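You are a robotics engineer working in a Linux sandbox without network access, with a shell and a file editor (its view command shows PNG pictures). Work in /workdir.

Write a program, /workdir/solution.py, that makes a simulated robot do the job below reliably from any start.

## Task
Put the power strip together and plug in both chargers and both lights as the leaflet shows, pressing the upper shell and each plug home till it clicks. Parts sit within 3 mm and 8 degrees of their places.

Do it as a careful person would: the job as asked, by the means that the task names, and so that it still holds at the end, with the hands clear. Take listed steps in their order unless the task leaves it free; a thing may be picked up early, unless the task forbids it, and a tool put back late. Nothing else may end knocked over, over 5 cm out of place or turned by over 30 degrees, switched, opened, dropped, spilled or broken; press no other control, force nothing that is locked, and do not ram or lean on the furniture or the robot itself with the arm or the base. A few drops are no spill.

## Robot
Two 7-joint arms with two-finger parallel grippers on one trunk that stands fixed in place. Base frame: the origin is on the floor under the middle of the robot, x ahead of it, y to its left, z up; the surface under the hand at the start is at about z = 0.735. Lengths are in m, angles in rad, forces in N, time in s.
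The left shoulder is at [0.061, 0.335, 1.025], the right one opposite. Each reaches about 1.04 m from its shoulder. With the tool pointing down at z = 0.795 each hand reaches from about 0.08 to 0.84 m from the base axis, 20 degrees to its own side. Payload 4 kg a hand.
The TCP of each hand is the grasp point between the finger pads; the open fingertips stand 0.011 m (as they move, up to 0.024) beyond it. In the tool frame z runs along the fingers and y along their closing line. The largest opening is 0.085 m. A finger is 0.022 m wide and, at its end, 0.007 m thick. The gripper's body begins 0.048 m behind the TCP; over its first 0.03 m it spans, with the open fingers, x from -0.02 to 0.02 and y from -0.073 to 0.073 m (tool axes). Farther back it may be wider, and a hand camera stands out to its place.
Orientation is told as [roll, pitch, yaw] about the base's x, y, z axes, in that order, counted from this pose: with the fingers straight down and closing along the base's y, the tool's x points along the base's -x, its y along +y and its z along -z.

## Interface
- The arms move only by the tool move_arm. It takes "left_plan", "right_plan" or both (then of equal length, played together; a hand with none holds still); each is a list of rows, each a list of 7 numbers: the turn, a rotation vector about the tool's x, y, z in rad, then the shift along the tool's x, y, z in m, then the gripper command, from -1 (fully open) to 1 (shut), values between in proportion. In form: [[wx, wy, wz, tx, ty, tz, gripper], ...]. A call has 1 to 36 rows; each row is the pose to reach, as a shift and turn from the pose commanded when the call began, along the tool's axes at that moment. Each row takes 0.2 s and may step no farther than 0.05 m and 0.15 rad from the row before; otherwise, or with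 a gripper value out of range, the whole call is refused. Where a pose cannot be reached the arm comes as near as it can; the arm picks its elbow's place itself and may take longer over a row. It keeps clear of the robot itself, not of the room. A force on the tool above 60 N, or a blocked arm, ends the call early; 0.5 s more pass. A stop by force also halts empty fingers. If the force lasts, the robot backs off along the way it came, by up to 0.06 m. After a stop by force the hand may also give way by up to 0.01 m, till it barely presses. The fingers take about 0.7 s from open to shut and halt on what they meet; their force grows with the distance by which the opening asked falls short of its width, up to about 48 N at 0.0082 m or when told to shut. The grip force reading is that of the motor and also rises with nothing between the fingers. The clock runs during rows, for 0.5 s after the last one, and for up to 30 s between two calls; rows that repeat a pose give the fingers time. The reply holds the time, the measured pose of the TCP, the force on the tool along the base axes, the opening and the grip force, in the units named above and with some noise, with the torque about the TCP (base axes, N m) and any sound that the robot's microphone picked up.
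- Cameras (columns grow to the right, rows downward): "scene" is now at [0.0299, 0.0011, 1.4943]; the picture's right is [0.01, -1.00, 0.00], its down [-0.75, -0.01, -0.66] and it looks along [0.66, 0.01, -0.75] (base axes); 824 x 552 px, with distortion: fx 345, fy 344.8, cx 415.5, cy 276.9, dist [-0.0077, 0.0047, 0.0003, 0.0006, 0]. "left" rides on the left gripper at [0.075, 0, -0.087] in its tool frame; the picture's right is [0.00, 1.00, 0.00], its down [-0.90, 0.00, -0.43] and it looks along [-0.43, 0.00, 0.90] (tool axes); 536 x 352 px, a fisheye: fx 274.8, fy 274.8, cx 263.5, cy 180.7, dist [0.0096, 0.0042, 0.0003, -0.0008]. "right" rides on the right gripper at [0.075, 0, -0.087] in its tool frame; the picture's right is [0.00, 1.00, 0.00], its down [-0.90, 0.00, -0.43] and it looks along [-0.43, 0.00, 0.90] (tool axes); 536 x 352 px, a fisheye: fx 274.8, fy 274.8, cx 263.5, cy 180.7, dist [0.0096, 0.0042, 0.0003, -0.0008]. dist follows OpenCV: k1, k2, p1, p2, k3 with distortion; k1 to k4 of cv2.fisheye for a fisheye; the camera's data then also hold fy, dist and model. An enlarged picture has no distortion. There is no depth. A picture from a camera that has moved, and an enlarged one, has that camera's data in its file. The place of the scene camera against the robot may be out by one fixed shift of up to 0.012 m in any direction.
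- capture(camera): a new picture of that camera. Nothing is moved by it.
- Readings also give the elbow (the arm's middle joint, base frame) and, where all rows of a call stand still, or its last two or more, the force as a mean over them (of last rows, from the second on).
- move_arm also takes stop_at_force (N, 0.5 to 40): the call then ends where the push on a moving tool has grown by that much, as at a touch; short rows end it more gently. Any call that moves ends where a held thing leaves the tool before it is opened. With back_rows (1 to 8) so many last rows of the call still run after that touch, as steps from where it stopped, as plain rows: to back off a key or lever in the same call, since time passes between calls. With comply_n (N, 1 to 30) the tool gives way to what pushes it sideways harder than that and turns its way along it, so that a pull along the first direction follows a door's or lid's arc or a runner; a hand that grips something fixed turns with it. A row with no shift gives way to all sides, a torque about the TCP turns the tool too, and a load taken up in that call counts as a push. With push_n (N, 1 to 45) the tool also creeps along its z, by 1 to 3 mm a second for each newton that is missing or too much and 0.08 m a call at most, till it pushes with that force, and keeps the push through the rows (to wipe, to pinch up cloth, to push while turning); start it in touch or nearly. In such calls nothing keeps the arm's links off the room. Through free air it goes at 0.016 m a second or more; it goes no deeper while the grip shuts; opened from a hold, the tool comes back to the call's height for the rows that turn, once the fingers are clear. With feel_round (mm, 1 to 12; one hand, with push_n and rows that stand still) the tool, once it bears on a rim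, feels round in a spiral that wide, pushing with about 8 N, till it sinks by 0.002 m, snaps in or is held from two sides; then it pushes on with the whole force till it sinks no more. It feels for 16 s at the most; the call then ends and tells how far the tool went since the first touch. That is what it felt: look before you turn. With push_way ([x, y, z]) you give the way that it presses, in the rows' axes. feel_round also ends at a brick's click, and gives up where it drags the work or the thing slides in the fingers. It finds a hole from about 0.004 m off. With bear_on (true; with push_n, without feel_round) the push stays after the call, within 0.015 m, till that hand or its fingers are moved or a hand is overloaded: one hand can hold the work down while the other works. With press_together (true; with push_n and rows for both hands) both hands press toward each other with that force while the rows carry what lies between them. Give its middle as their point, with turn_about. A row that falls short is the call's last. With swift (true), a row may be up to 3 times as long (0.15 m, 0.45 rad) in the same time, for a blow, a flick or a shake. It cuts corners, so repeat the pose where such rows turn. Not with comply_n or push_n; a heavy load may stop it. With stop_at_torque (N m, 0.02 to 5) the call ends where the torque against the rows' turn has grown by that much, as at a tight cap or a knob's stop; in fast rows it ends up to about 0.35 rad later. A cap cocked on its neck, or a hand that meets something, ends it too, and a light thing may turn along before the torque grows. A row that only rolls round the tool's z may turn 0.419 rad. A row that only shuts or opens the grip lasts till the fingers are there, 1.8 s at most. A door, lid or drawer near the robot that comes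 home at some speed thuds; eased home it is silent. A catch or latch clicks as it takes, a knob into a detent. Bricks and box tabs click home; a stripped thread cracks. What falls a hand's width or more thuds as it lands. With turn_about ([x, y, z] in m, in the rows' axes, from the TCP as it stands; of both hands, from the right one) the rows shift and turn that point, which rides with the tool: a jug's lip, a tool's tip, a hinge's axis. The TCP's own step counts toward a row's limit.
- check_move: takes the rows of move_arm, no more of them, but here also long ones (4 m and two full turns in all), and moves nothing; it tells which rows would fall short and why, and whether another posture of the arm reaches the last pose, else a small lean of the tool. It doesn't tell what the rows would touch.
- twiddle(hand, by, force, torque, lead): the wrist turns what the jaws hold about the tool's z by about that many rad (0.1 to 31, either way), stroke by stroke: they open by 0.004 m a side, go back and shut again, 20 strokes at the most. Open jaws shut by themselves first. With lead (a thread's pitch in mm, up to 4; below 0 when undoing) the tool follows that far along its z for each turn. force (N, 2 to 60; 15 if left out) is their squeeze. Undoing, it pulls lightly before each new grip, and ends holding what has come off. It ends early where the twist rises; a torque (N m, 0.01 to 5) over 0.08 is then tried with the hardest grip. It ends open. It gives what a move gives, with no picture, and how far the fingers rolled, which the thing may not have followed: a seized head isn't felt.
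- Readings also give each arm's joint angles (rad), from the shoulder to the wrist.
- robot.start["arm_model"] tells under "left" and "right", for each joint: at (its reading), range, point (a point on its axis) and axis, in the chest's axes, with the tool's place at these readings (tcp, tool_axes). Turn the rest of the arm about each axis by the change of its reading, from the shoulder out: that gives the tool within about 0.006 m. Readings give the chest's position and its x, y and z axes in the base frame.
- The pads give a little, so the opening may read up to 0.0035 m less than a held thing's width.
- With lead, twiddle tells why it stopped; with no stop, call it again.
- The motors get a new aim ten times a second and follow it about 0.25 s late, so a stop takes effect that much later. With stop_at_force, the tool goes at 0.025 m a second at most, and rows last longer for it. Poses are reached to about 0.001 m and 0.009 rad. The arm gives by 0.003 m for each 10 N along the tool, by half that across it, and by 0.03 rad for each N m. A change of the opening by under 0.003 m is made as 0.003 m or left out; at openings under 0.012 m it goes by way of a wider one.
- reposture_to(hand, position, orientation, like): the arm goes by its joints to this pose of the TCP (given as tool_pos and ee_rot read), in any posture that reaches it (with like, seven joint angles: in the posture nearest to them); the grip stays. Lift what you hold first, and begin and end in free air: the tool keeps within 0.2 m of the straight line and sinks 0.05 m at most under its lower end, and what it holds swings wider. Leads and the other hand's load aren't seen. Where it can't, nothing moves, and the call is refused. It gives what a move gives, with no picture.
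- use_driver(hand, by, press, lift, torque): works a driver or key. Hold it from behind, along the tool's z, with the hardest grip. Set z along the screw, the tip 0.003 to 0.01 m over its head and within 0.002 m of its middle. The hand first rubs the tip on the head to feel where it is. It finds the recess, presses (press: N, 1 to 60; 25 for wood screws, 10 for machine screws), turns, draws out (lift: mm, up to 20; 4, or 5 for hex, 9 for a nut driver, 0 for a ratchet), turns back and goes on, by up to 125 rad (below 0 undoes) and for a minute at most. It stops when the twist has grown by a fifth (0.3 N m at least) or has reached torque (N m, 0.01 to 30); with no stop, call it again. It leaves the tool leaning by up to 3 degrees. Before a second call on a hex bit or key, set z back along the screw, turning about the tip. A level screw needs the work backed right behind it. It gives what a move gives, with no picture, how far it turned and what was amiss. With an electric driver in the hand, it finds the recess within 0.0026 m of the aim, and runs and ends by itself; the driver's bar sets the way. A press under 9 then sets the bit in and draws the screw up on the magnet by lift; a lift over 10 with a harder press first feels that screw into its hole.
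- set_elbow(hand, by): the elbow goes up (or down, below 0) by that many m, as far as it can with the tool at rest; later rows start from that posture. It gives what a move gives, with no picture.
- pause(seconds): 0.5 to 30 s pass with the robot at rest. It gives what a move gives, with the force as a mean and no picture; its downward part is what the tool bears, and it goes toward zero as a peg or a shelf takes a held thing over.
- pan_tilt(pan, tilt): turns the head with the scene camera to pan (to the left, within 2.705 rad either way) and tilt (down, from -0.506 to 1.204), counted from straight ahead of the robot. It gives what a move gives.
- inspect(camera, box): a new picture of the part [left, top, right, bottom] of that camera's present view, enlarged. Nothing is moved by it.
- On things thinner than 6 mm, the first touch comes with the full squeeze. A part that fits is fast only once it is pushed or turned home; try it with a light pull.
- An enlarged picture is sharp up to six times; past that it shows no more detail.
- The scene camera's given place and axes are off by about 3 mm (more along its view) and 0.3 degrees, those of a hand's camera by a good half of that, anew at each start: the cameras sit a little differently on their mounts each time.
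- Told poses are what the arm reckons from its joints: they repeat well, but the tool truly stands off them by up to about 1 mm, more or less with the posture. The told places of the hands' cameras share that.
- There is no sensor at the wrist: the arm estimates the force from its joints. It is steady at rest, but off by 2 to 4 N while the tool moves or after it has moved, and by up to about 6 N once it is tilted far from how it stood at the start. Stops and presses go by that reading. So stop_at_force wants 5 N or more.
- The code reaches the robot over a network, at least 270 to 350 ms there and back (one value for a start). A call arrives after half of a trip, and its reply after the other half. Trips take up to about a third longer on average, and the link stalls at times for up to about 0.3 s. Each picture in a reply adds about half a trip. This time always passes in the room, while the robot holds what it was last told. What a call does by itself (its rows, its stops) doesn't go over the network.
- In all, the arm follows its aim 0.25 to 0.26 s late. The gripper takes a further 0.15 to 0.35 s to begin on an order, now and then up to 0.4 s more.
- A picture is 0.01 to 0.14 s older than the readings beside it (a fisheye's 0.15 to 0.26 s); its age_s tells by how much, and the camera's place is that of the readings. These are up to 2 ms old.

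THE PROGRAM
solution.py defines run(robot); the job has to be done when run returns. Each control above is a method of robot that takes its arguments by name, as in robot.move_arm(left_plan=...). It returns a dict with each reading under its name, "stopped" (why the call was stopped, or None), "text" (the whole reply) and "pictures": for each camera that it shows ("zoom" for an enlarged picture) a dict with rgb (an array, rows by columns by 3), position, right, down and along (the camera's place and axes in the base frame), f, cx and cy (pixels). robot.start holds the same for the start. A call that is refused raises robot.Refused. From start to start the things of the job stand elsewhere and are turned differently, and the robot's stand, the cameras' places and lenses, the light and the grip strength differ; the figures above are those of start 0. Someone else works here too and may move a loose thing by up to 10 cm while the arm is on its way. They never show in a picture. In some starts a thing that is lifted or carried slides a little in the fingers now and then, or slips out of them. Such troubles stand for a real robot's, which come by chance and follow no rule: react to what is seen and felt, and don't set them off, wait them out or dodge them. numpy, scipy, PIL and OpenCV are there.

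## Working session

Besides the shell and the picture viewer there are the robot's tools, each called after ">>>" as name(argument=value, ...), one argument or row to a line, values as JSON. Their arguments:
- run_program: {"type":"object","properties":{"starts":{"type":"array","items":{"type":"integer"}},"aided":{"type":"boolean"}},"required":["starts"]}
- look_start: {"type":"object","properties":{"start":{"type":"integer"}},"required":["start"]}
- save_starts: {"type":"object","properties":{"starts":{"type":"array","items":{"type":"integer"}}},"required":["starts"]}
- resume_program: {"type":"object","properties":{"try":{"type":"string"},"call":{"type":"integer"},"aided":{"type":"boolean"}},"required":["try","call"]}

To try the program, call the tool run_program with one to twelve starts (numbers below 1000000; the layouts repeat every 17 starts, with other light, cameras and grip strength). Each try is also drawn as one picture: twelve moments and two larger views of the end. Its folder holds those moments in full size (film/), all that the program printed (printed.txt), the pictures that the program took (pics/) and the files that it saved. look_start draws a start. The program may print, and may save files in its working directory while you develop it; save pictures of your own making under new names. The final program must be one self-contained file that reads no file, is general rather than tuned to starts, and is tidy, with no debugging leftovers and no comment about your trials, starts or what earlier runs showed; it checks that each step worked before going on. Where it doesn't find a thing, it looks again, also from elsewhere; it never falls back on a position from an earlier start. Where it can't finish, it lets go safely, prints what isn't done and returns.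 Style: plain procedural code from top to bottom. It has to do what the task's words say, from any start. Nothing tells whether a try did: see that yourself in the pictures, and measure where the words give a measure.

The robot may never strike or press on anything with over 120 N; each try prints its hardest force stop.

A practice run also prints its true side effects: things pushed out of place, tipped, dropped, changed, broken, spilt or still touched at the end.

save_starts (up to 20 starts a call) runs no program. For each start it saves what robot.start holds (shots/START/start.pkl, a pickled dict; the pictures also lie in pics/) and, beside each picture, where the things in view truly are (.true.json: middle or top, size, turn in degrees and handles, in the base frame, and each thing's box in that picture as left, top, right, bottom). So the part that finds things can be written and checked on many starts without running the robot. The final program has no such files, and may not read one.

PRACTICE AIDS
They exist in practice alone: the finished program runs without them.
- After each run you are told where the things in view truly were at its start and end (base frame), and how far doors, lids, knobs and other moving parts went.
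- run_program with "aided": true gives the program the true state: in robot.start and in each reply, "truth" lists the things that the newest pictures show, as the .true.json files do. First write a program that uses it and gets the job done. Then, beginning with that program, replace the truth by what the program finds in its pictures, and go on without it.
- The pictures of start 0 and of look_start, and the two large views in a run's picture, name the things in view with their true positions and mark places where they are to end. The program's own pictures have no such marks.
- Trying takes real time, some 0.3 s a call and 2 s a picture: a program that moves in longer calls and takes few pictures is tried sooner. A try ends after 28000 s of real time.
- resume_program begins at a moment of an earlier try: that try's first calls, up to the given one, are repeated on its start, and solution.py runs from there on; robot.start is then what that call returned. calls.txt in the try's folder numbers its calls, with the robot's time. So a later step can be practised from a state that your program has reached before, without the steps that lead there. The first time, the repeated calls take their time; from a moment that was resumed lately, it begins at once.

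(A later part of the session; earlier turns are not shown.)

```bash
cd /workdir && cat src/e_find.py src/f_plan.py
```

```text
# ---------------------------------------------------------------------------
# Finding things. A thing is a dict with its kind, its pose (None while unknown) and its goal.
# ---------------------------------------------------------------------------

RESTS = [frame(turn=turn) for turn in ((0, 0, 0), (0, QUARTER, 0), (QUARTER, 0, 0), (np.pi, 0, 0))]


def body_of(thing):
    return KINDS[thing["kind"]]["body"]


def centre_of(thing):
    return apply(thing["pose"], body_of(thing)["middle"])


def is_done(world, kind):
    return any(thing["done"] for thing in world["things"] if thing["kind"] == kind)


def scenery(world, *without):
    """Shapes and poses of all that is known to stand on the table."""
    return [(JIG, world["strip"]), (LEAFLET, world["leaflet"])] + [
        (body_of(thing), thing["pose"]) for thing in world["things"]
        if thing["pose"] is not None and not any(thing is other for other in without)]


def nudged(pose, x, about):
    """A pose after a small shift and a turn in hundredths of a radian."""
    return moved(pose, x[:3], np.array(x[3:6]) / 100, about)


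def covers_in(view, others):
    back = inv(view["pose"])
    return [(body, back @ pose, 0.5) for body, pose in others + view["hand"]]


def near_things(others, body, pose, reach=60):
    skin = apply(pose, body["skin"][::max(1, len(body["skin"]) // 60)])
    return [(other, place) for other, place in others if distance_to(other, place, skin).min() < reach]


def fit_pose(body, pose, views, spread, others=(), reaches=(4, 1.5, 0.8), axes=np.eye(4)):
    """Lays a shape on its edges. spread holds the shifts and turns (0.01 rad) allowed, along the given axes."""
    others = near_things(others, body, pose)
    local, middle = inv(axes) @ pose, apply(inv(axes) @ pose, body["middle"])
    x, score, support = fit_edges(body, views, lambda x, view: inv(view["pose"]) @ axes @ nudged(local, x, middle),
                                  spread, lambda view: covers_in(view, others), reaches)
    return axes @ nudged(local, x, middle), score, support


def paint(canvas, body, pose, view, corner=(0, 0), scale=1.0, value=None):
    """Draws a shape's solids from far to near, with their colours' numbers from 1 or with one value."""
    pose = inv(view["pose"]) @ pose
    solids = sorted(body["solids"], key=lambda solid: -np.linalg.norm(apply(pose, solid["middle"])))
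    if value is None:
        patches = [(solid["skin"], COLOURS.index(solid["colour"]) + 1) for solid in solids if solid["colour"]]
        patches += [(line, 0) for line, _ in body["holes"] if inv(pose)[2, 3] > line[0, 2]]
    else:
        patches = [(solid["skin"], value) for solid in solids]
    for points, number in patches:
        seen = apply(pose, points)
        if seen[:, 2].max() > 20:
            pixels = np.clip(((project(view, seen) - corner + 0.5) * scale - 0.5) * 8, -3e5, 3e5)
            cv2.fillConvexPoly(canvas, cv2.convexHull(pixels.astype(np.int32)), number, shift=3)
    return canvas


def evidence(view, body, others, scale):
    """For each colour of a shape, a reduced picture of how much each pixel speaks for it (-0.5 to 0.5)."""
    image = cv2.resize(view["image"], None, fx=scale, fy=scale, interpolation=cv2.INTER_AREA)
    taken = np.zeros(image.shape[:2], np.uint8)
    for value, shapes in ((2, others), (3, view["hand"])):
        for other, pose in shapes:
            paint(taken, other, pose, view, scale=scale, value=1 if other is JIG else value)
    layers = {}
    for colour in {solid["colour"] for solid in body["solids"]} - {None, "steel"}:
        layer = likeness(image, colour) - 0.5
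        layer = np.where(image.max(2) < GLARE, layer, np.maximum(layer, -0.05))
        explained = taken >= (1 if colour in ("grey", "brass") else 2)
        layers[COLOURS.index(colour) + 1] = np.select(
            [taken == 3, explained], [0, np.minimum(layer, -0.1) / 2], layer).astype(np.float32)
    return layers


def colour_match(body, pose, view, others):
    """How well the visible pixels of a shape have its colours, from -1 to 1."""
    scale = 0.35
    image = cv2.resize(view["image"], None, fx=scale, fy=scale, interpolation=cv2.INTER_AREA)
    numbers = paint(np.zeros(image.shape[:2], np.uint8), body, pose, view, scale=scale)
    inside = in_picture(view, project(view, apply(inv(view["pose"]) @ pose, body["skin"])), -8).mean()
    whole = np.count_nonzero(numbers) * (1.0 if inside > 0.9 else 3.0)
    eye = view["pose"][:3, 3]
    for other, place in view["hand"] + [(other, place) for other, place in others if other is not JIG
                                        and np.linalg.norm(place[:3, 3] - eye) < np.linalg.norm(pose[:3, 3] - eye)]:
        paint(numbers, other, place, view, scale=scale, value=0)
    shown = (numbers > 0) & ((image.max(2) < GLARE) | (numbers == COLOURS.index("grey") + 1))
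    return (2 * likeness(image[shown], numbers[shown] - 1) - 1).sum() / max(shown.sum(), 0.4 * whole, 20)


def on_level(view, pixels, height):
    """Where the rays through pixels meet a level plane."""
    rays = np.c_[(np.atleast_2d(pixels) - view["centre"]) / view["f"], np.ones(len(np.atleast_2d(pixels)))]
    rays, eye = rays @ view["pose"][:3, :3].T, view["pose"][:3, 3]
    return eye + rays * (height - eye[2]) / np.minimum(rays[:, 2:], -1e-3)


def over_strip(world, point):
    return (np.abs(apply(inv(world["strip"]), point)[:2]) < (135, 27)).all()


def support_height(world, point):
    """The height of the table, the board or the strip as far as it is built, under a point."""
    if over_strip(world, point):
        return world["strip"][2, 3] + (STRIP_TOP if is_done(world, "upper shell") else 12.0)
    x, y, _ = apply(inv(world["strip"]), point)
    on_board = distance_to(BOARD, np.eye(4), (x, y, -1)) < 0
    return world["strip"][2, 3] - (0.0 if on_board else BOARD_THICKNESS)


def guesses(world, kind, view, others, near, radius):
    """Likely resting poses of a kind of part in a picture, from its colours alone; the best first."""
    body, middle = KINDS[kind]["body"], KINDS[kind]["body"]["middle"]
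    size = np.linalg.norm(body["skin"] - middle, axis=1).max()
    per_mm = view["f"] / np.linalg.norm(near - view["pose"][:3, 3])
    scale = min(1.0, (0.9 if size < 100 else 0.5) / per_mm)
    layers = evidence(view, body, others, scale)
    mask = (layers[COLOURS.index(KINDS[kind]["colour"]) + 1] > 0).astype(np.uint8)
    spots = on_level(view, (np.c_[columns, rows] + 0.5) / scale - 0.5, near[2])
    mask[rows, columns] = ((np.linalg.norm(spots - near, axis=1) < radius + size)
                           & (distance_to(TABLE_TOP, world["strip"], spots) < 0))
    _, _, boxes, centres = cv2.connectedComponentsWithStats(cv2.morphologyEx(mask, cv2.MORPH_OPEN, np.ones((3, 3))))
    pad = int(2.6 * size * per_mm * scale)
    layers = {number: np.pad(layer, pad, constant_values=-0.1) for number, layer in layers.items()}
    found = []
    for blob in 1 + np.argsort(-boxes[1:, 4])[:5]:
        if boxes[blob, 4] < max(0.15 * boxes[1:, 4].max(), 30 * (per_mm * scale) ** 2):
            break
        pixel = (centres[blob] + 0.5) / scale - 0.5
        left, top, width, height = boxes[blob, :4] + (pad, pad, 0, 0)
        for number, rest in enumerate(RESTS):
            rise = np.ptp(apply(rest, body["skin"])[:, 2]) / 2
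            if rise > 35:
                continue
            level = world["strip"][2, 3]
            for _ in range(2):
                level = support_height(world, on_level(view, pixel, level + rise)[0])
            span = np.pi if body["even"] and number in (0, 3) else 2 * np.pi
            for yaw in np.arange(0, span, span / np.ceil(span * size / 6)):
                pose = frame(on_level(view, pixel, level + rise)[0], (0, 0, yaw)) @ rest @ frame(-middle)
                pixels = project(view, apply(inv(view["pose"]) @ pose, body["skin"]))
                corner = pixels.min(0) - 2 / scale
                columns, rows = np.minimum(np.ptp(pixels, axis=0) * scale + 5, pad).astype(int)
                stamp = paint(np.zeros((rows, columns), np.uint8), body, pose, view, corner, scale)
                x, y = left - columns * 3 // 4, top - rows * 3 // 4
                window = np.s_[y:top + height + rows * 3 // 4 + 1, x:left + width + columns * 3 // 4 + 1]
                votes = sum(cv2.matchTemplate(layer[window], (stamp == colour).astype(np.float32), cv2.TM_CCORR)
                            for colour, layer in layers.items())
                _, best, _, place = cv2.minMaxLoc(votes)
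                shift = (np.array(place) + (x - pad, y - pad)) / scale - corner
                pose[:3, 3] += np.diff(on_level(view, [pixel, pixel + shift], level + rise), axis=0)[0]
                found.append((best, pose))
    return [pose for best, pose in sorted(found, key=lambda item: -item[0]) if best > 0]


def alike(body, a, b, gap=10.0, twist=0.45):
    """Whether a shape looks nearly the same in two poses."""
    twists = [off_by(a @ frame(turn=(0, 0, yaw)), b)[1] for yaw in (0, np.pi * body["even"])]
    return np.linalg.norm(apply(a, body["middle"]) - apply(b, body["middle"])) < gap and min(twists) < twist


def judge(body, pose, view, others, spread, reaches=(4, 1.5, 0.8)):
    """The fitted pose, its merit (about 1 if true, under 0.5 if false) and the weight of its evidence."""
    pose, edges, support = fit_pose(body, pose, [view], spread, others, reaches)
    colours = max(0.0, colour_match(body, pose, view, others))
    return pose, np.sqrt(2.2 * edges * colours), support * colours * (1 + 0.3 * pose[2, 2])


def judge_both_ways(body, pose, view, others, spread, reaches):
    """The better of a pose and the same turned head over heels, which may differ by no more than the pins."""
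    middle = body["solids"][0]["middle"]
    first = judge(body, pose, view, others, spread, reaches)
    second = judge(body, first[0] @ frame(middle, (np.pi, 0, 0)) @ frame(-middle), view, others, spread, reaches)
    return second if second[2] > 1.1 * max(first[2], 0) else first


def times_missed(thing, pose):
    """How often a close look has failed to find a thing at about this place."""
    return sum(np.linalg.norm(apply(pose, body_of(thing)["middle"]) - place) < 20 for place in thing["missed"])


def search_view(world, thing, view, near, radius):
    """The best pose of a thing within a radius of a point, its merit and the weight of its evidence."""
    body, others = body_of(thing), scenery(world, thing)
    tried, results = [], [(None, 0.0, 0.0)]
    for guess in guesses(world, thing["kind"], view, others, near, radius):
        if times_missed(thing, guess) < 2 and not any(alike(body, guess, pose) for pose in tried):
            tried.append(guess)
            results.append(judge(body, guess, view, others, (4, 4, 4, 10, 10, 10), (5, 2, 1)))
            if len(tried) == 12:
                break
    best = max(results, key=lambda result: result[2])
    if best[0] is not None:
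        results.append(judge_both_ways(body, best[0], view, others, (4, 4, 6, 10, 10, 10), (5, 2, 1)))
    return max(results, key=lambda result: result[2])


def board_pixels(view):
    mask = cv2.morphologyEx((likeness(view["image"], "blue") > 0.3).astype(np.uint8), cv2.MORPH_OPEN, np.ones((3, 3)))
    count, labels, boxes, _ = cv2.connectedComponentsWithStats(mask)
    if count < 2:
        raise Trouble("the blue work board isn't in view")
    return np.nonzero(labels == 1 + boxes[1:, 4].argmax())


def colour_cast(view):
    """A camera's tint, from how the board looks in it."""
    colour = np.median(view["image"][board_pixels(view)], 0)
    return colour / colour[1] / BOARD_COLOUR


def find_board(view):
    """The strip's frame from a picture of the whole table, and its edge score."""
    rows, columns = board_pixels(view)
    level = TABLE_HEIGHT + BOARD_THICKNESS
    centre, sides, angle = cv2.minAreaRect(on_level(view, np.c_[columns, rows], level)[:, :2].astype(np.float32))
    yaw = np.radians(angle) + (QUARTER if sides[1] > sides[0] else 0)
    fits = [fit_pose(JIG, frame((*centre, level), (0, 0, yaw + turn)) @ frame(-BOARD["middle"] * (1, 1, 0)), [view],
                     (8, 8, 0.1, 0.1, 0.1, 2), reaches=(15, 6, 3, 2)) for turn in (0, np.pi)]
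    return max(fits, key=lambda fit: fit[1])[:2]


def correct_camera(world, views, spread, reaches):
    """Fits the error of a camera's mount, and the strip's place, to pictures of the jig."""
    strip, others = world["strip"], scenery(world)[2:]

    def mount(x):
        return frame(x[:3], x[3:6] / 100)

    def place(x):
        return moved(strip, (x[6], x[7], 0), (0, 0, x[8] / 100))

    x, score, _ = fit_edges(JIG, views, lambda x, view: inv(view["pose"] @ mount(x)) @ place(x), spread,
                            lambda view: covers_in(view, others), reaches)
    for view in views:
        view["pose"] = view["pose"] @ mount(x)
    return mount(x), place(x), score


# ---------------------------------------------------------------------------
# Room for the hand: height maps of what stands on the table, one cell to the millimetre.
# ---------------------------------------------------------------------------

MAP_CORNER = np.array([200.0, -850.0])
MAP_SIZE = np.array([950, 1700])
# Grades of clearance, each as a distance aside and a distance above.
CLEARANCES = ((1, 0.7), (2, 1.5), (4, 2.5), (8, 3.5))


def height_map(world, *without):
    heights = np.full(MAP_SIZE, TABLE_HEIGHT, np.float32)
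    for body, pose in [(BOARD, world["strip"])] + scenery(world, *without):
        back = inv(pose)
        ray = np.where(np.abs(back[:3, 2]) < 1e-9, 1e-9, back[:3, 2])
        for solid in body["solids"]:
            corners = apply(pose, solid["middle"] + SIGNS * solid["half"])[:, :2] - MAP_CORNER
            low, high = np.clip([corners.min(0), corners.max(0) + 1], 0, MAP_SIZE).astype(int)
            cells = np.mgrid[low[0]:high[0], low[1]:high[1], 0:1][..., 0].transpose(1, 2, 0) + (*MAP_CORNER, 0)
            starts = apply(back, cells) - solid["middle"]
            a, b = (-solid["half"] - starts) / ray, (solid["half"] - starts) / ray
            enter, leave = np.minimum(a, b).max(-1), np.maximum(a, b).min(-1)
            window = heights[low[0]:high[0], low[1]:high[1]]
            window[:] = np.where(enter < leave, np.maximum(window, leave), window)
    return heights


def widened(heights, aside, above=0.0):
    return cv2.dilate(heights, cv2.getStructuringElement(cv2.MORPH_ELLIPSE, (2 * aside + 1,) * 2)) + above


def graded_maps(world, *without):
    heights = height_map(world, *without)
    return [widened(heights, *grade) for grade in CLEARANCES]


def headroom(heights, points):
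    """The least height of points (along the last but one axis) over a map."""
    cells = np.clip(np.rint(points[..., :2] - MAP_CORNER).astype(int), 0, MAP_SIZE - 1)
    return (points[..., 2] - heights[cells[..., 0], cells[..., 1]]).min(-1)


@functools.lru_cache(None)
def hand_points(opening, spread):
    fingers = surface_points(finger_solids(opening, spread), (2.8, 2.8, 5, 5, 7, 7, 9, 9))
    return np.vstack([fingers, HAND_BODY_POINTS])


def underside(points):
    """The lowest of the points over each patch of floor, leaving out those too high to meet anything."""
    points = points[np.argsort(points[:, 2])]
    points = points[(points[:, 2] < points[0, 2] + 85) | (np.abs(points[:, :2]).max(1) > 60)]
    return points[np.unique(np.rint(points[:, :2] / 2.5) @ (1, 1000), return_index=True)[1]]


def clearance_grades(maps, turn, positions, opening, spread):
    """For a turn of the tool and each of its positions, how many grades of clearance the hand keeps."""
    points, grades = underside(hand_points(opening, spread) @ turn.T), np.zeros(len(positions), int)
    for grade, heights in enumerate(maps):
        alive = np.nonzero(grades == grade)[0]
        grades[alive] += headroom(heights, positions[alive, None] + points) > 0
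    return grades


# ---------------------------------------------------------------------------
# Choosing how to grip a part so that the same grip can also put it where it is to go.
# ---------------------------------------------------------------------------

LOOK_RISE = 45.0
MOST_LEAN = np.radians(62)
UPPER_ARM, FOREARM = 420.8, 314.4
PICK_SPREADS = (7.0, 3.5)
GRADE_WORTH = np.array([-np.inf, -3.5, -1.5, -0.4, 0.0])


def strain(world, hand, turn, positions):
    """What it costs the arm to hold the tool at these positions or a little over them; infinite if it can't."""
    wrists = positions - WRIST_LENGTH * turn[:, 2] - world[hand]["shoulder"]
    span = np.maximum(np.linalg.norm(wrists, axis=1), np.linalg.norm(wrists + LOOK_RISE * EZ, axis=1))
    along = unit(wrists)
    at_wrist = np.arccos(np.clip((span ** 2 + FOREARM ** 2 - UPPER_ARM ** 2) / (2 * span * FOREARM), -1, 1))
    forearms = np.cos(at_wrist)[:, None] * along - np.sin(at_wrist)[:, None] * unit(EZ - along[:, 2:] * along)
    bend = np.arccos(np.clip(forearms @ turn[:, 2], -1, 1))
    wound = wrist_turn(world, hand, axes_frame(positions.mean(0), *turn.T))[0]
    lean = np.arccos(np.clip(-turn[2, 2], -1, 1))
    cost = (np.maximum(span - 700, 0) / 20) ** 2 + (lean / 0.8) ** 2 + 4 * np.maximum(0.45 - bend, 0)
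    cost += 0.1 * abs(wound - 1.5) + 3 * max(0.4 - wound, wound - 5.0, 0)
    return np.where((span < ARM_REACH) & (bend < 1.95) & (0.05 < wound < 5.5), cost, np.inf)


@functools.lru_cache(None)
def holds_of(kind, number, angle):
    """Where the tool can stand on a pair of faces with its fingers at an angle, and how well each place holds."""
    body, face = KINDS[kind]["body"], KINDS[kind]["faces"][number]
    across, first, second = np.eye(3)[(face["axis"] + np.arange(3)) % 3]
    along = np.cos(angle) * first + np.sin(angle) * second
    aside, width = np.cross(across, along), (face["high"] - face["low"]) @ across
    sizes, middle = (face["high"] - face["low"]) * (1 - across), (face["high"] + face["low"]) / 2
    steps = [((np.arange(n) + 0.5) / n - 0.5) * size for n, size in zip(np.maximum(sizes // 1.2, 1), sizes)]
    patch = middle + np.array(list(itertools.product(*steps)))
    steps = [np.linspace(-0.6, 0.6, 13) * max(size, 14) * (size > 0) if size < 100 else np.linspace(-48, 48, 9)
             for size in sizes]
    tips = middle + np.unique(list(itertools.product(*steps)), axis=0)
    depth = (tips @ along)[:, None] - patch @ along
    touch = (np.abs((tips @ aside)[:, None] - patch @ aside) < 11) & (depth > 0) & (depth < 37)
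    area = touch.mean(1) * np.prod(sizes + across)
    off = touch @ patch / np.maximum(touch.sum(1), 1)[:, None] - body["middle"]
    worth = face["worth"] + 1.5 * np.log(np.clip(area, 1, 400) / 100) - np.linalg.norm(off * (1, 1, 0.3), axis=1) / 15
    positions = apply(face["axes"], tips - fingertip(width) * along)
    turn = face["axes"][:3, :3] @ np.array([aside, across, along]).T
    local = (surface_points(body["solids"], [3.5] * 9)[None] - positions[:, None]) @ turn
    in_line = np.abs(local[..., 0]) < 12.5
    under_pad = in_line & (np.abs(local[..., 1]) > width / 2 + 0.5) & (local[..., 2] < fingertip(width) + 1.5)
    in_palm = (np.abs(local[..., 0]) < 22) & (local[..., 2] < -32)
    free = (area > face["least_area"]) & ~(under_pad | in_palm).any(1)
    return turn, positions[free], worth[free], width


def release_spread(width):
    """How far each finger opens to let go; the jaws can't stand at under 12 mm."""
    return max(3.0, (13 - width) / 2)


def can_point(turn):
    """Whether the tool's lean, and the tilt of its closing line, are within bounds."""
    return turn[2, 2] < -np.cos(MOST_LEAN) and abs(turn[2, 1]) < 0.37


def picks_for(world, kind, pose, maps):
    """All the grips with which a hand can take a part at a pose, each with the worth of its holds."""
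    picks = []
    for number, angle in itertools.product(range(len(KINDS[kind]["faces"])), np.radians(np.arange(0, 360, 5))):
        grip, holds, worth, width = holds_of(kind, number, angle)
        if not len(holds) or not can_point(pose[:3, :3] @ grip):
            continue
        starts, spreads = apply(pose, holds), np.maximum(PICK_SPREADS, release_spread(width))
        for grip in (grip, grip * (-1, -1, 1)):
            turn = pose[:3, :3] @ grip
            costs = {hand: strain(world, hand, turn, starts) for hand in HANDS}
            if np.isinf(list(costs.values())).all():
                continue
            room = np.array([GRADE_WORTH[clearance_grades(maps, turn, starts, width, spread)] - 1.2 * index
                             for index, spread in enumerate(spreads)])
            for hand in HANDS:
                total = worth + room.max(0) - costs[hand]
                good = np.isfinite(total)
                if good.any():
                    picks.append(dict(hand=hand, grip=grip, width=width, holds=holds[good], worth=total[good], pose=pose,
                                      openings=width + 2 * spreads[room.argmax(0)[good]]))
    return picks


def plans_for(world, picks, targets, maps, seated, drop=0.0):
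    """Ways to put a part at one of the targets with one of the grips that can take it, the best first."""
    plans = []
    for pick, target in itertools.product(picks, targets):
        hand, width, turn = pick["hand"], pick["width"], target[:3, :3] @ pick["grip"]
        if not can_point(turn):
            continue
        ends = apply(raised(target, drop), pick["holds"])
        total = pick["worth"] - strain(world, hand, turn, ends)
        if np.isfinite(total).any():
            total = total + 0.6 * GRADE_WORTH[clearance_grades(maps, turn, ends, width, release_spread(width))]
        best = total.argmax()
        if np.isfinite(total[best]):
            grasp = axes_frame(pick["holds"][best], *pick["grip"].T)
            winding = [wrist_turn(world, hand, place @ grasp)[0] for place in (pick["pose"], target)]
            plans.append(dict(hand=hand, grasp=grasp, width=width, opening=pick["openings"][best], target=target,
                              seated=seated, worth=total[best] - 0.2 * np.ptp(winding)))
    return sorted(plans, key=lambda plan: -plan["worth"])


def goals_of(world, thing):
    goal = world["strip"] @ frame(thing["goal"])
    return [goal, goal @ frame(turn=(0, 0, np.pi))] if KINDS[thing["kind"]]["reversible"] else [goal]


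def free_spots(world, thing, maps):
    """Places on the board with the most room around them, near the robot and the part rather than far."""
    level = world["strip"][2, 3]
    room = cv2.distanceTransform((np.abs(maps[0] - level - CLEARANCES[0][1]) < 0.5).astype(np.uint8), cv2.DIST_L2, 5)
    open_air = cv2.distanceTransform((maps[0] < level + 6).astype(np.uint8), cv2.DIST_L2, 5)
    cells = np.argwhere(room[::10, ::10] > 34) * 10
    spots = np.c_[cells + MAP_CORNER, np.full(len(cells), level)]
    worth = np.minimum(open_air[tuple(cells.T)], 75) - 0.15 * spots[:, 0] - 0.05 * np.linalg.norm(
        spots - centre_of(thing), axis=1)
    chosen = []
    for spot in spots[np.argsort(-worth)]:
        if all(np.linalg.norm(spot - other) > 70 for other in chosen):
            chosen.append(spot)
    return chosen[:4]


def seating_plans(world, thing, picks, maps):
    return plans_for(world, picks, goals_of(world, thing), maps, True, KINDS[thing["kind"]].get("drop", 0.0))


def staging_plans(world, thing, picks, maps):
    """Ways to move a part to a free spot from which it can be put in its place, the best first."""
    body, spots = body_of(thing), free_spots(world, thing, maps)
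    sides = [rest for rest in RESTS + [frame(turn=(0, -QUARTER, 0)), frame(turn=(-QUARTER, 0, 0))]
             if steady(body, rest)]
    sides.sort(key=lambda rest: -rest[2, :3] @ thing["pose"][2, :3])
    for rest, spot in itertools.product(sides[:5], spots):
        plans, rise = [], np.ptp(apply(rest, body["skin"])[:, 2]) / 2
        for yaw in np.arange(8) * np.pi / 4:
            stage = frame(spot + rise * EZ, (0, 0, yaw)) @ rest @ frame(-body["middle"])
            if headroom(maps[-1], apply(stage, surface_points(body["solids"], [5] * 9))) < -CLEARANCES[-1][1] - 1:
                continue
            there = plans_for(world, picks, [stage], maps, False)[:3]
            onward = there and seating_plans(world, thing, picks_for(world, thing["kind"], stage, maps), maps)
            if onward:
                plans += [dict(plan, worth=plan["worth"] + onward[0]["worth"]) for plan in there]
        if plans:
            return sorted(plans, key=lambda plan: -plan["worth"])
    return []


def steady(body, rest):
    """Whether a shape can stand in an attitude: low enough, and on a base that isn't narrow."""
    points = apply(rest, body["skin"])
    base = points[points[:, 2] < points[:, 2].min() + 1.5]
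    return np.ptp(base[:, :2], axis=0).min() > 0.3 * np.ptp(points[:, 2])
```

```bash
cd /workdir && cat src/g_travel.py src/h_look.py
```

```text
# ---------------------------------------------------------------------------
# Getting about.
# ---------------------------------------------------------------------------

LOOSE_HEIGHT = 45.0
TOUCH = 8.0
PARKING_YAW = 1.2
PARKING_JOINTS = [-0.45, 0.1, 0.0, 1.8, 0.0, 1.2, 2.2]


def parking_pose(hand):
    return tool_pose((380, 480 * SIDE[hand], 1000), PARKING_YAW * SIDE[hand])


def unwind(world, hand):
    """Parks an arm, from free air, in the posture that all other moves start from."""
    arm, pose = world[hand], parking_pose(hand)
    try:
        note_readings(world, world["robot"].reposture_to(
            hand=hand, position=list(pose[:3, 3] / 1000), orientation=[0, 0, PARKING_YAW * SIDE[hand]],
            like=PARKING_JOINTS))
        arm["aim"] = arm["pose"]
    except world["robot"].Refused:
        move(world, hand, pose)


def route(world, hand, start, goal, opening, load=None, grasp=None):
    """The two corners of a way up, across and down that keeps the hand and its load clear."""
    points = hand_points(round(opening), 0.0)
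    if load:
        points = np.vstack([points, apply(inv(grasp), surface_points(body_of(load)["solids"], [8] * 9))])
    heights = np.maximum(widened(height_map(world, load), 12, 10), world["strip"][2, 3] + LOOSE_HEIGHT)
    level = max(pose[2, 3] - headroom(heights, apply(pose, points))
                for pose in [start] + poses_between(world, hand, start, goal, 20))
    return [raised(pose, max(0.0, level - pose[2, 3])) for pose in (start, goal)]


def go(world, hand, goal, **options):
    """A move through free air; nothing should stop it."""
    stopped = move(world, hand, goal, **options)
    if stopped:
        raise Trouble(f"the {hand} hand was stopped: {stopped}")


def go_over(world, hand, pose):
    """Brings the tool straight over a pose, at the height where it is."""
    go(world, hand, raised(pose, world[hand]["aim"][2, 3] - pose[2, 3]), step=15.0, settle=1)


def lower(world, hand, goal, step=5.0):
    """Goes slowly to a pose, or till the hand touches something. Returns how far it stayed above it."""
    move(world, hand, goal, step=step, touching=True, stop_at_force=TOUCH)
    return world[hand]["pose"][2, 3] - goal[2, 3]


def travel(world, hand, goal, opening=None):
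    """Takes the tool over everything to a pose, or to the lowest safe place above it."""
    arm = world[hand]
    if off_by(goal, parking_pose(hand))[0] > 1:
        park(world, OTHER[hand])
    widest = arm["width"] if arm["load"] else max(arm["width"], opening or 0)
    up, over = route(world, hand, arm["aim"], goal, widest, arm["load"], arm.get("grasp"))
    if up[2, 3] > arm["aim"][2, 3] + 2:
        go(world, hand, up, step=15.0 if arm["load"] else 30.0)
    go(world, hand, over, step=32.0 if arm["load"] else 46.0, opening=opening, settle=2)
    if off_by(arm["pose"], over)[0] > 8:
        raise Trouble(f"the {hand} hand fell short")


def park(world, hand):
    if off_by(world[hand]["pose"], parking_pose(hand))[0] > 20:
        travel(world, hand, parking_pose(hand))


def in_reach(world, hand, poses):
    """Whether the robot says that the tool can go through the poses."""
    path = [world[hand]["aim"]]
    for pose in poses:
        path += poses_between(world, hand, path[-1], pose, 180)
    rows = np.array(rows_for(path[0], path[1:], world[hand]["opening"]))
    for before, row in zip(rows, rows[1:]):
        if np.linalg.norm(row[:3] - before[:3]) > np.pi:
            row[:3] -= 2 * np.pi * unit(row[:3])
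    try:
        return "fall short" not in world["robot"].check_move(**{hand + "_plan": rows.tolist()})["text"]
    except world["robot"].Refused:
        return False


# ---------------------------------------------------------------------------
# Looking: with the head camera over the whole table, with the hand cameras from close by.
# ---------------------------------------------------------------------------

LEAST_MERIT = 0.35
LEAST_WEIGHT = 5.0
SEARCH_ORDER = {"upper shell": 1, "contact bar": 2, "socket insert": 3}
CLOSED_STRIP = shape(
    [block(270, 54, (SHELL_FLOOR, STRIP_TOP - 0.1), "grey")] + JIG["solids"][:10],
    [(rectangle(x, 0, STRIP_TOP - 0.1, length, width), "grey") for x, length, width in WINDOWS]
    + [(circle(x, y, STRIP_TOP - 0.2, 2.7), "grey") for x in SOCKETS for y in (-9.5, 9.5)]
    + [(rectangle(108, 0, STRIP_TOP - 0.2, 5, 12.8), "teal")], even=False)


def tint(world, camera, views):
    cast = np.mean([colour_cast(view) for view in views], 0)
    world[camera]["cast"] = world[camera]["cast"] * cast
    for view in views:
        view["image"] /= np.float32(cast)


def scene_views(world):
    """Two overlapping enlarged pictures of the board and the table around it, with the arms out of the way."""
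    for hand in HANDS:
        park(world, hand)
    return [enlarge(world, "scene", apply(world["strip"], [(x, y, 0) for x in span for y in (-120, 300)]))
            for span in ((-430, 100), (-40, 520))]


def calibrate(world, hand):
    """Finds the error of a hand camera's mount, and the strip's exact place, from three sides of the jig."""
    views, side = [], SIDE[hand]
    for yaw, x in ((0.25, -100), (QUARTER, -130), (np.pi, -80)):
        travel(world, hand, tool_pose(apply(world["strip"], (side * x, 0, 92)), side * yaw), FULL_OPENING)
        views.append(enlarge(world, hand, apply(world["strip"], [(side * x, y, 3) for x in (-150, -60) for y in (-45, 45)])))
    tint(world, hand, views)
    error, world["strip"], score = correct_camera(world, views, (2, 2, 2, 0.3, 0.3, 0.3, 8, 8, 1), (12, 5, 2, 1, 0.7))
    if score < 0.2:
        raise Trouble(f"the {hand} hand's camera doesn't find the jig")
    world[hand]["mount_error"] = world[hand]["mount_error"] @ error


def get_bearings(world):
    """Finds the board, the leaflet and the parts, and the errors of the three cameras."""
    for hand in HANDS:
        unwind(world, hand)
    whole = enlarge(world, "scene", [(x, y, TABLE_HEIGHT) for x in (450, 950) for y in (-600, 600)])
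    tint(world, "scene", [whole])
    world["strip"] = seen = find_board(whole)[0]
    world["leaflet"] = seen @ LEAFLET_PLACE
    views = scene_views(world)
    for hand in HANDS:
        calibrate(world, hand)
    for view in views:
        view["pose"] = world["strip"] @ inv(seen) @ view["pose"]
    correct_camera(world, views, (3, 3, 5, 0.3, 0.3, 0.3, 1e-3, 1e-3, 1e-3), (5, 2, 1))
    world["scene"]["mount_error"] = inv(views[0]["told"]) @ views[0]["pose"]
    whole["pose"] = whole["told"] @ world["scene"]["mount_error"]
    place = world["strip"] @ LEAFLET_PLACE
    found, score, _ = fit_pose(LEAFLET, place, [whole], (15, 10, 1, 2, 0.5, 3), reaches=(30, 10, 4, 2))
    world["leaflet"] = found if score > 0.15 else place
    survey(world, views)
    for kind, axis in (("contact bar", -EY), ("socket insert", EX)):
        things = [thing for thing in world["things"] if thing["kind"] == kind and thing["pose"] is not None]
        finds = [{key: thing[key] for key in ("pose", "last", "flat")} for thing in things]
        for thing, find in zip(things, sorted(finds, key=lambda find: (inv(world["strip"]) @ find["pose"])[:3, 3] @ axis)):
            thing.update(find)
    world["ready"] = True


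def note_pose(world, thing, pose, views):
    """Takes a fitted pose as a thing's own: laid flat where the pictures allow it, and not turned end for end."""
    body, others = body_of(thing), scenery(world, thing)
    middle = apply(pose, body["middle"])
    up = pose[:3, np.abs(pose[2, :3]).argmax()]
    thing["flat"] = thing["measured"] = False
    if abs(up[2]) > np.cos(0.25):
        flat = moved(pose, turn=np.cross(up, EZ) / up[2] * abs(up[2]) ** 0.667, about=middle)
        gap = min(apply(flat, body["skin"])[:, 2].min(), flat[2, 3]) - support_height(world, middle)
        ray = middle - views[0]["pose"][:3, 3]
        in_holder = thing["kind"] == "stick lamp" and flat[2, 2] > 0.9
        lying = -12 < gap < 7 and not in_holder and not over_strip(world, middle)
        flat = moved(flat, -gap * lying * ray / min(ray[2], -30))
        flat, score, _ = fit_pose(body, flat, views, (2, 2, 0.3 if lying else 3, 0.1, 0.1, 5), others, (2.5, 1, 0.8))
        if score > 0.85 * fit_pose(body, pose, views, (1, 1, 1, 2, 2, 2), others, (0.8,))[1]:
            pose, thing["flat"] = flat, not over_strip(world, middle)
    before = thing.get("last", world["strip"])
    if body["even"] and pose[:3, 0] @ before[:3, 0] + pose[:3, 1] @ before[:3, 1] < 0:
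        pose = pose @ frame(turn=(0, 0, np.pi))
    thing["pose"] = thing["last"] = pose


def in_sight(world, thing):
    """Whether a thing isn't covered by parts that went in after it."""
    if not thing["done"] or "clicks" in KINDS[thing["kind"]]:
        return True
    return not is_done(world, "socket insert" if thing["kind"] == "contact bar" else "upper shell")


def survey(world, views):
    """Checks things against pictures of the whole board, and looks for those that aren't where they were.

    A part that was put in counts as undone only if it is plainly seen elsewhere.
    """
    doubtful = []
    for thing in world["things"]:
        if thing["pose"] is None or in_sight(world, thing) and max(
                judge(body_of(thing), thing["pose"], view, scenery(world, thing), (1, 1, 1, 2, 2, 2), (2, 1))[1]
                for view in views) < 0.45:
            doubtful.append(thing)
    for thing in doubtful:
        thing["pose"] = thing["pose"] if thing["done"] else None
    for thing in sorted(doubtful, key=lambda thing: (thing["done"], SEARCH_ORDER.get(thing["kind"], 0))):
        finds = [(*search_view(world, thing, view, apply(world["strip"], (0, 90, 15)), 560), view) for view in views]
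        pose, merit, weight, view = max(finds, key=lambda find: find[2])
        if thing["done"] and merit > 0.6 and weight > 4 * LEAST_WEIGHT:
            thing["done"] = alike(body_of(thing), pose, thing["pose"], 10, np.inf if body_of(thing)["even"] else 0.3)
        if not thing["done"] and merit > LEAST_MERIT and weight > LEAST_WEIGHT:
            note_pose(world, thing, pose, [view])


def refit(world, thing, view, radius):
    """Measures a thing in a close picture, where it was or near there. Returns whether it is seen."""
    body, others = body_of(thing), scenery(world, thing)
    pose, merit, weight = judge_both_ways(body, thing["pose"], view, others, (3, 3, 3, 8, 8, 8), (6, 2.5, 1, 0.8))
    if merit < 0.6 or not thing["flat"] or not alike(body, pose, thing["pose"], 5, 0.2):
        rival = search_view(world, thing, view, centre_of(thing), radius)
        if rival[2] > 1.15 * weight:
            pose, merit, weight = rival
    seen = merit > LEAST_MERIT and weight > LEAST_WEIGHT
    if seen:
        note_pose(world, thing, pose, [view])
        thing["measured"] = True
    return seen


def neighbours(world, thing, gap):
    """The other loose things within a gap of a thing, the nearest first."""
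    others = [other for other in world["things"] if other is not thing and other["pose"] is not None and not other["done"]]
    gaps = [distance_to(body_of(other), other["pose"], apply(thing["pose"], body_of(thing)["skin"])).min() for other in others]
    return [others[index] for index in np.argsort(gaps) if gaps[index] < gap]


def look_closely(world, hand, thing):
    """Measures a thing, and the loose things beside it, with a hand's camera."""
    beside = neighbours(world, thing, 22)
    points = [apply(each["pose"], body_of(each)["skin"]) for each in [thing] + beside]
    view = enlarge(world, hand, np.vstack(points), 10 if beside else 22)
    if not refit(world, thing, view, 40):
        thing["missed"].append(centre_of(thing))
        thing["pose"] = None
        raise Trouble(f"the {thing['kind']} isn't where it was")
    for other in beside:
        eye, skin = view["pose"][:3, 3], apply(other["pose"], body_of(other)["skin"])
        shown = in_picture(view, project(view, apply(inv(view["pose"]), skin))) & ~hidden_by(*view["hand"][0], eye, skin)
        if shown.mean() > 0.7:
            refit(world, other, view, 15)


def look_from_above(world, point, distance):
    """Brings the camera of the hand that can do it most easily over a point. Returns that hand."""
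    options = []
    for hand, yaw, lean in itertools.product(HANDS, np.arange(0.3, 3.4, 0.5), (0, 0.35, 0.7)):
        outward = unit((point - world[hand]["shoulder"]) * (1, 1, 0))
        pose = tool_pose((0, 0, 0), SIDE[hand] * yaw, lean * np.cross(outward, EZ))
        camera = pose @ world[hand]["mount"]
        pose[:3, 3] = point - apply(camera, (0, 0, distance))
        cost = strain(world, hand, pose[:3, :3], pose[None, :3, 3])[0] + 2 * camera[2, 2]
        options.append((cost + off_by(pose, world[hand]["pose"])[0] / 1000, hand, pose))
    cost, hand, pose = min(options, key=lambda option: option[0])
    if np.isinf(cost):
        raise Trouble("neither hand reaches a place to look from")
    travel(world, hand, pose, FULL_OPENING)
    return hand


def make_sure_of(world, thing):
    """Looks at a thing from above, unless it has been measured or plainly lies flat."""
    if not thing["measured"] and (not thing["flat"] or times_missed(thing, thing["pose"])):
        look_closely(world, look_from_above(world, centre_of(thing), 190), thing)


def find_again(world, thing):
    """Looks for a thing with the head camera and then, place by place, with the hand cameras."""
    survey(world, scene_views(world))
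    places = [apply(world["strip"], (x, y, 15)) for x in (-300, -100, 100, 300) for y in (-20, 170)]
    last = thing.get("last", world["strip"])[:3, 3]
    for place in sorted(places, key=lambda place: np.linalg.norm(place - last)):
        if thing["pose"] is not None:
            return
        hand = look_from_above(world, place, 280)
        view = enlarge(world, hand, place + 140 * SIGNS * (1, 1, 0))
        pose, merit, weight = search_view(world, thing, view, place, 200)
        if merit > LEAST_MERIT and weight > LEAST_WEIGHT:
            note_pose(world, thing, pose, [view])
    if thing["pose"] is None:
        raise Trouble(f"the {thing['kind']} is nowhere to be seen")


def arm_error(world, hand):
    """The shift from the strip's place to where a hand sees it; it makes up for errors of the arm's told pose."""
    view = enlarge(world, hand, apply(world["strip"], [(x, y, 0) for x in (-220, 220) for y in (-60, 170)]))
    closed = is_done(world, "upper shell")
    others = [(body, pose) for body, pose in scenery(world)[2:]
              if not closed or apply(inv(world["strip"]), pose[:3, 3])[2] > STRIP_TOP - 3]
    pose, score, support = fit_pose(CLOSED_STRIP if closed else JIG, world["strip"], [view],
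                                    (1, 1, 0.5, 0.1, 0.1, 0.3), others, (2.5, 1, 0.7))
    return pose @ inv(world["strip"]) if score > 0.15 and support > 8 else np.eye(4)


def look_at_load(world, hand):
    """Measures how the held thing sits in the fingers; it may have slid or turned between the pads."""
    arm, thing = world[hand], world[hand]["load"]
    held, body = arm["pose"] @ inv(arm["grasp"]), body_of(thing)
    view = enlarge(world, hand, apply(held, body["skin"]), 18)
    across = unit(arm["pose"][:3, 1] * (1, 1, 0))
    axes = axes_frame(arm["pose"][:3, 3], np.cross(across, EZ), across, EZ)
    pose, score, support = fit_pose(body, held, [view], (2, 0.5, 1.5, 1, 3, 1), (), (4, 1.5, 0.8, 0.6), axes)
    slid = fit_pose(body, held, [view], (6, 0.5, 6, 1, 20, 1), (), (12, 5, 2, 1, 0.6), axes)
    if slid[2] > 1.15 * support + 2:
        pose, score, support = slid
    if score < 0.2:
        raise Trouble(f"the {thing['kind']} isn't seen in the fingers")
    thing["pose"], arm["grasp"] = pose, inv(pose) @ arm["pose"]


def seated(world, hand, thing, goal):
    """Whether a hand's picture shows a thing at its goal."""
    body = body_of(thing)
    view = enlarge(world, hand, apply(goal, body["skin"]), 15)
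    pose, score, _ = fit_pose(body, goal, [view], (2, 2, 3, 5, 5, 5), scenery(world, thing), (4, 1.5, 0.8))
    gap, twist = off_by(pose @ frame(body["middle"]), goal @ frame(body["middle"]))
    return score > 0.22 and gap < 2.5 and twist < 0.07
```

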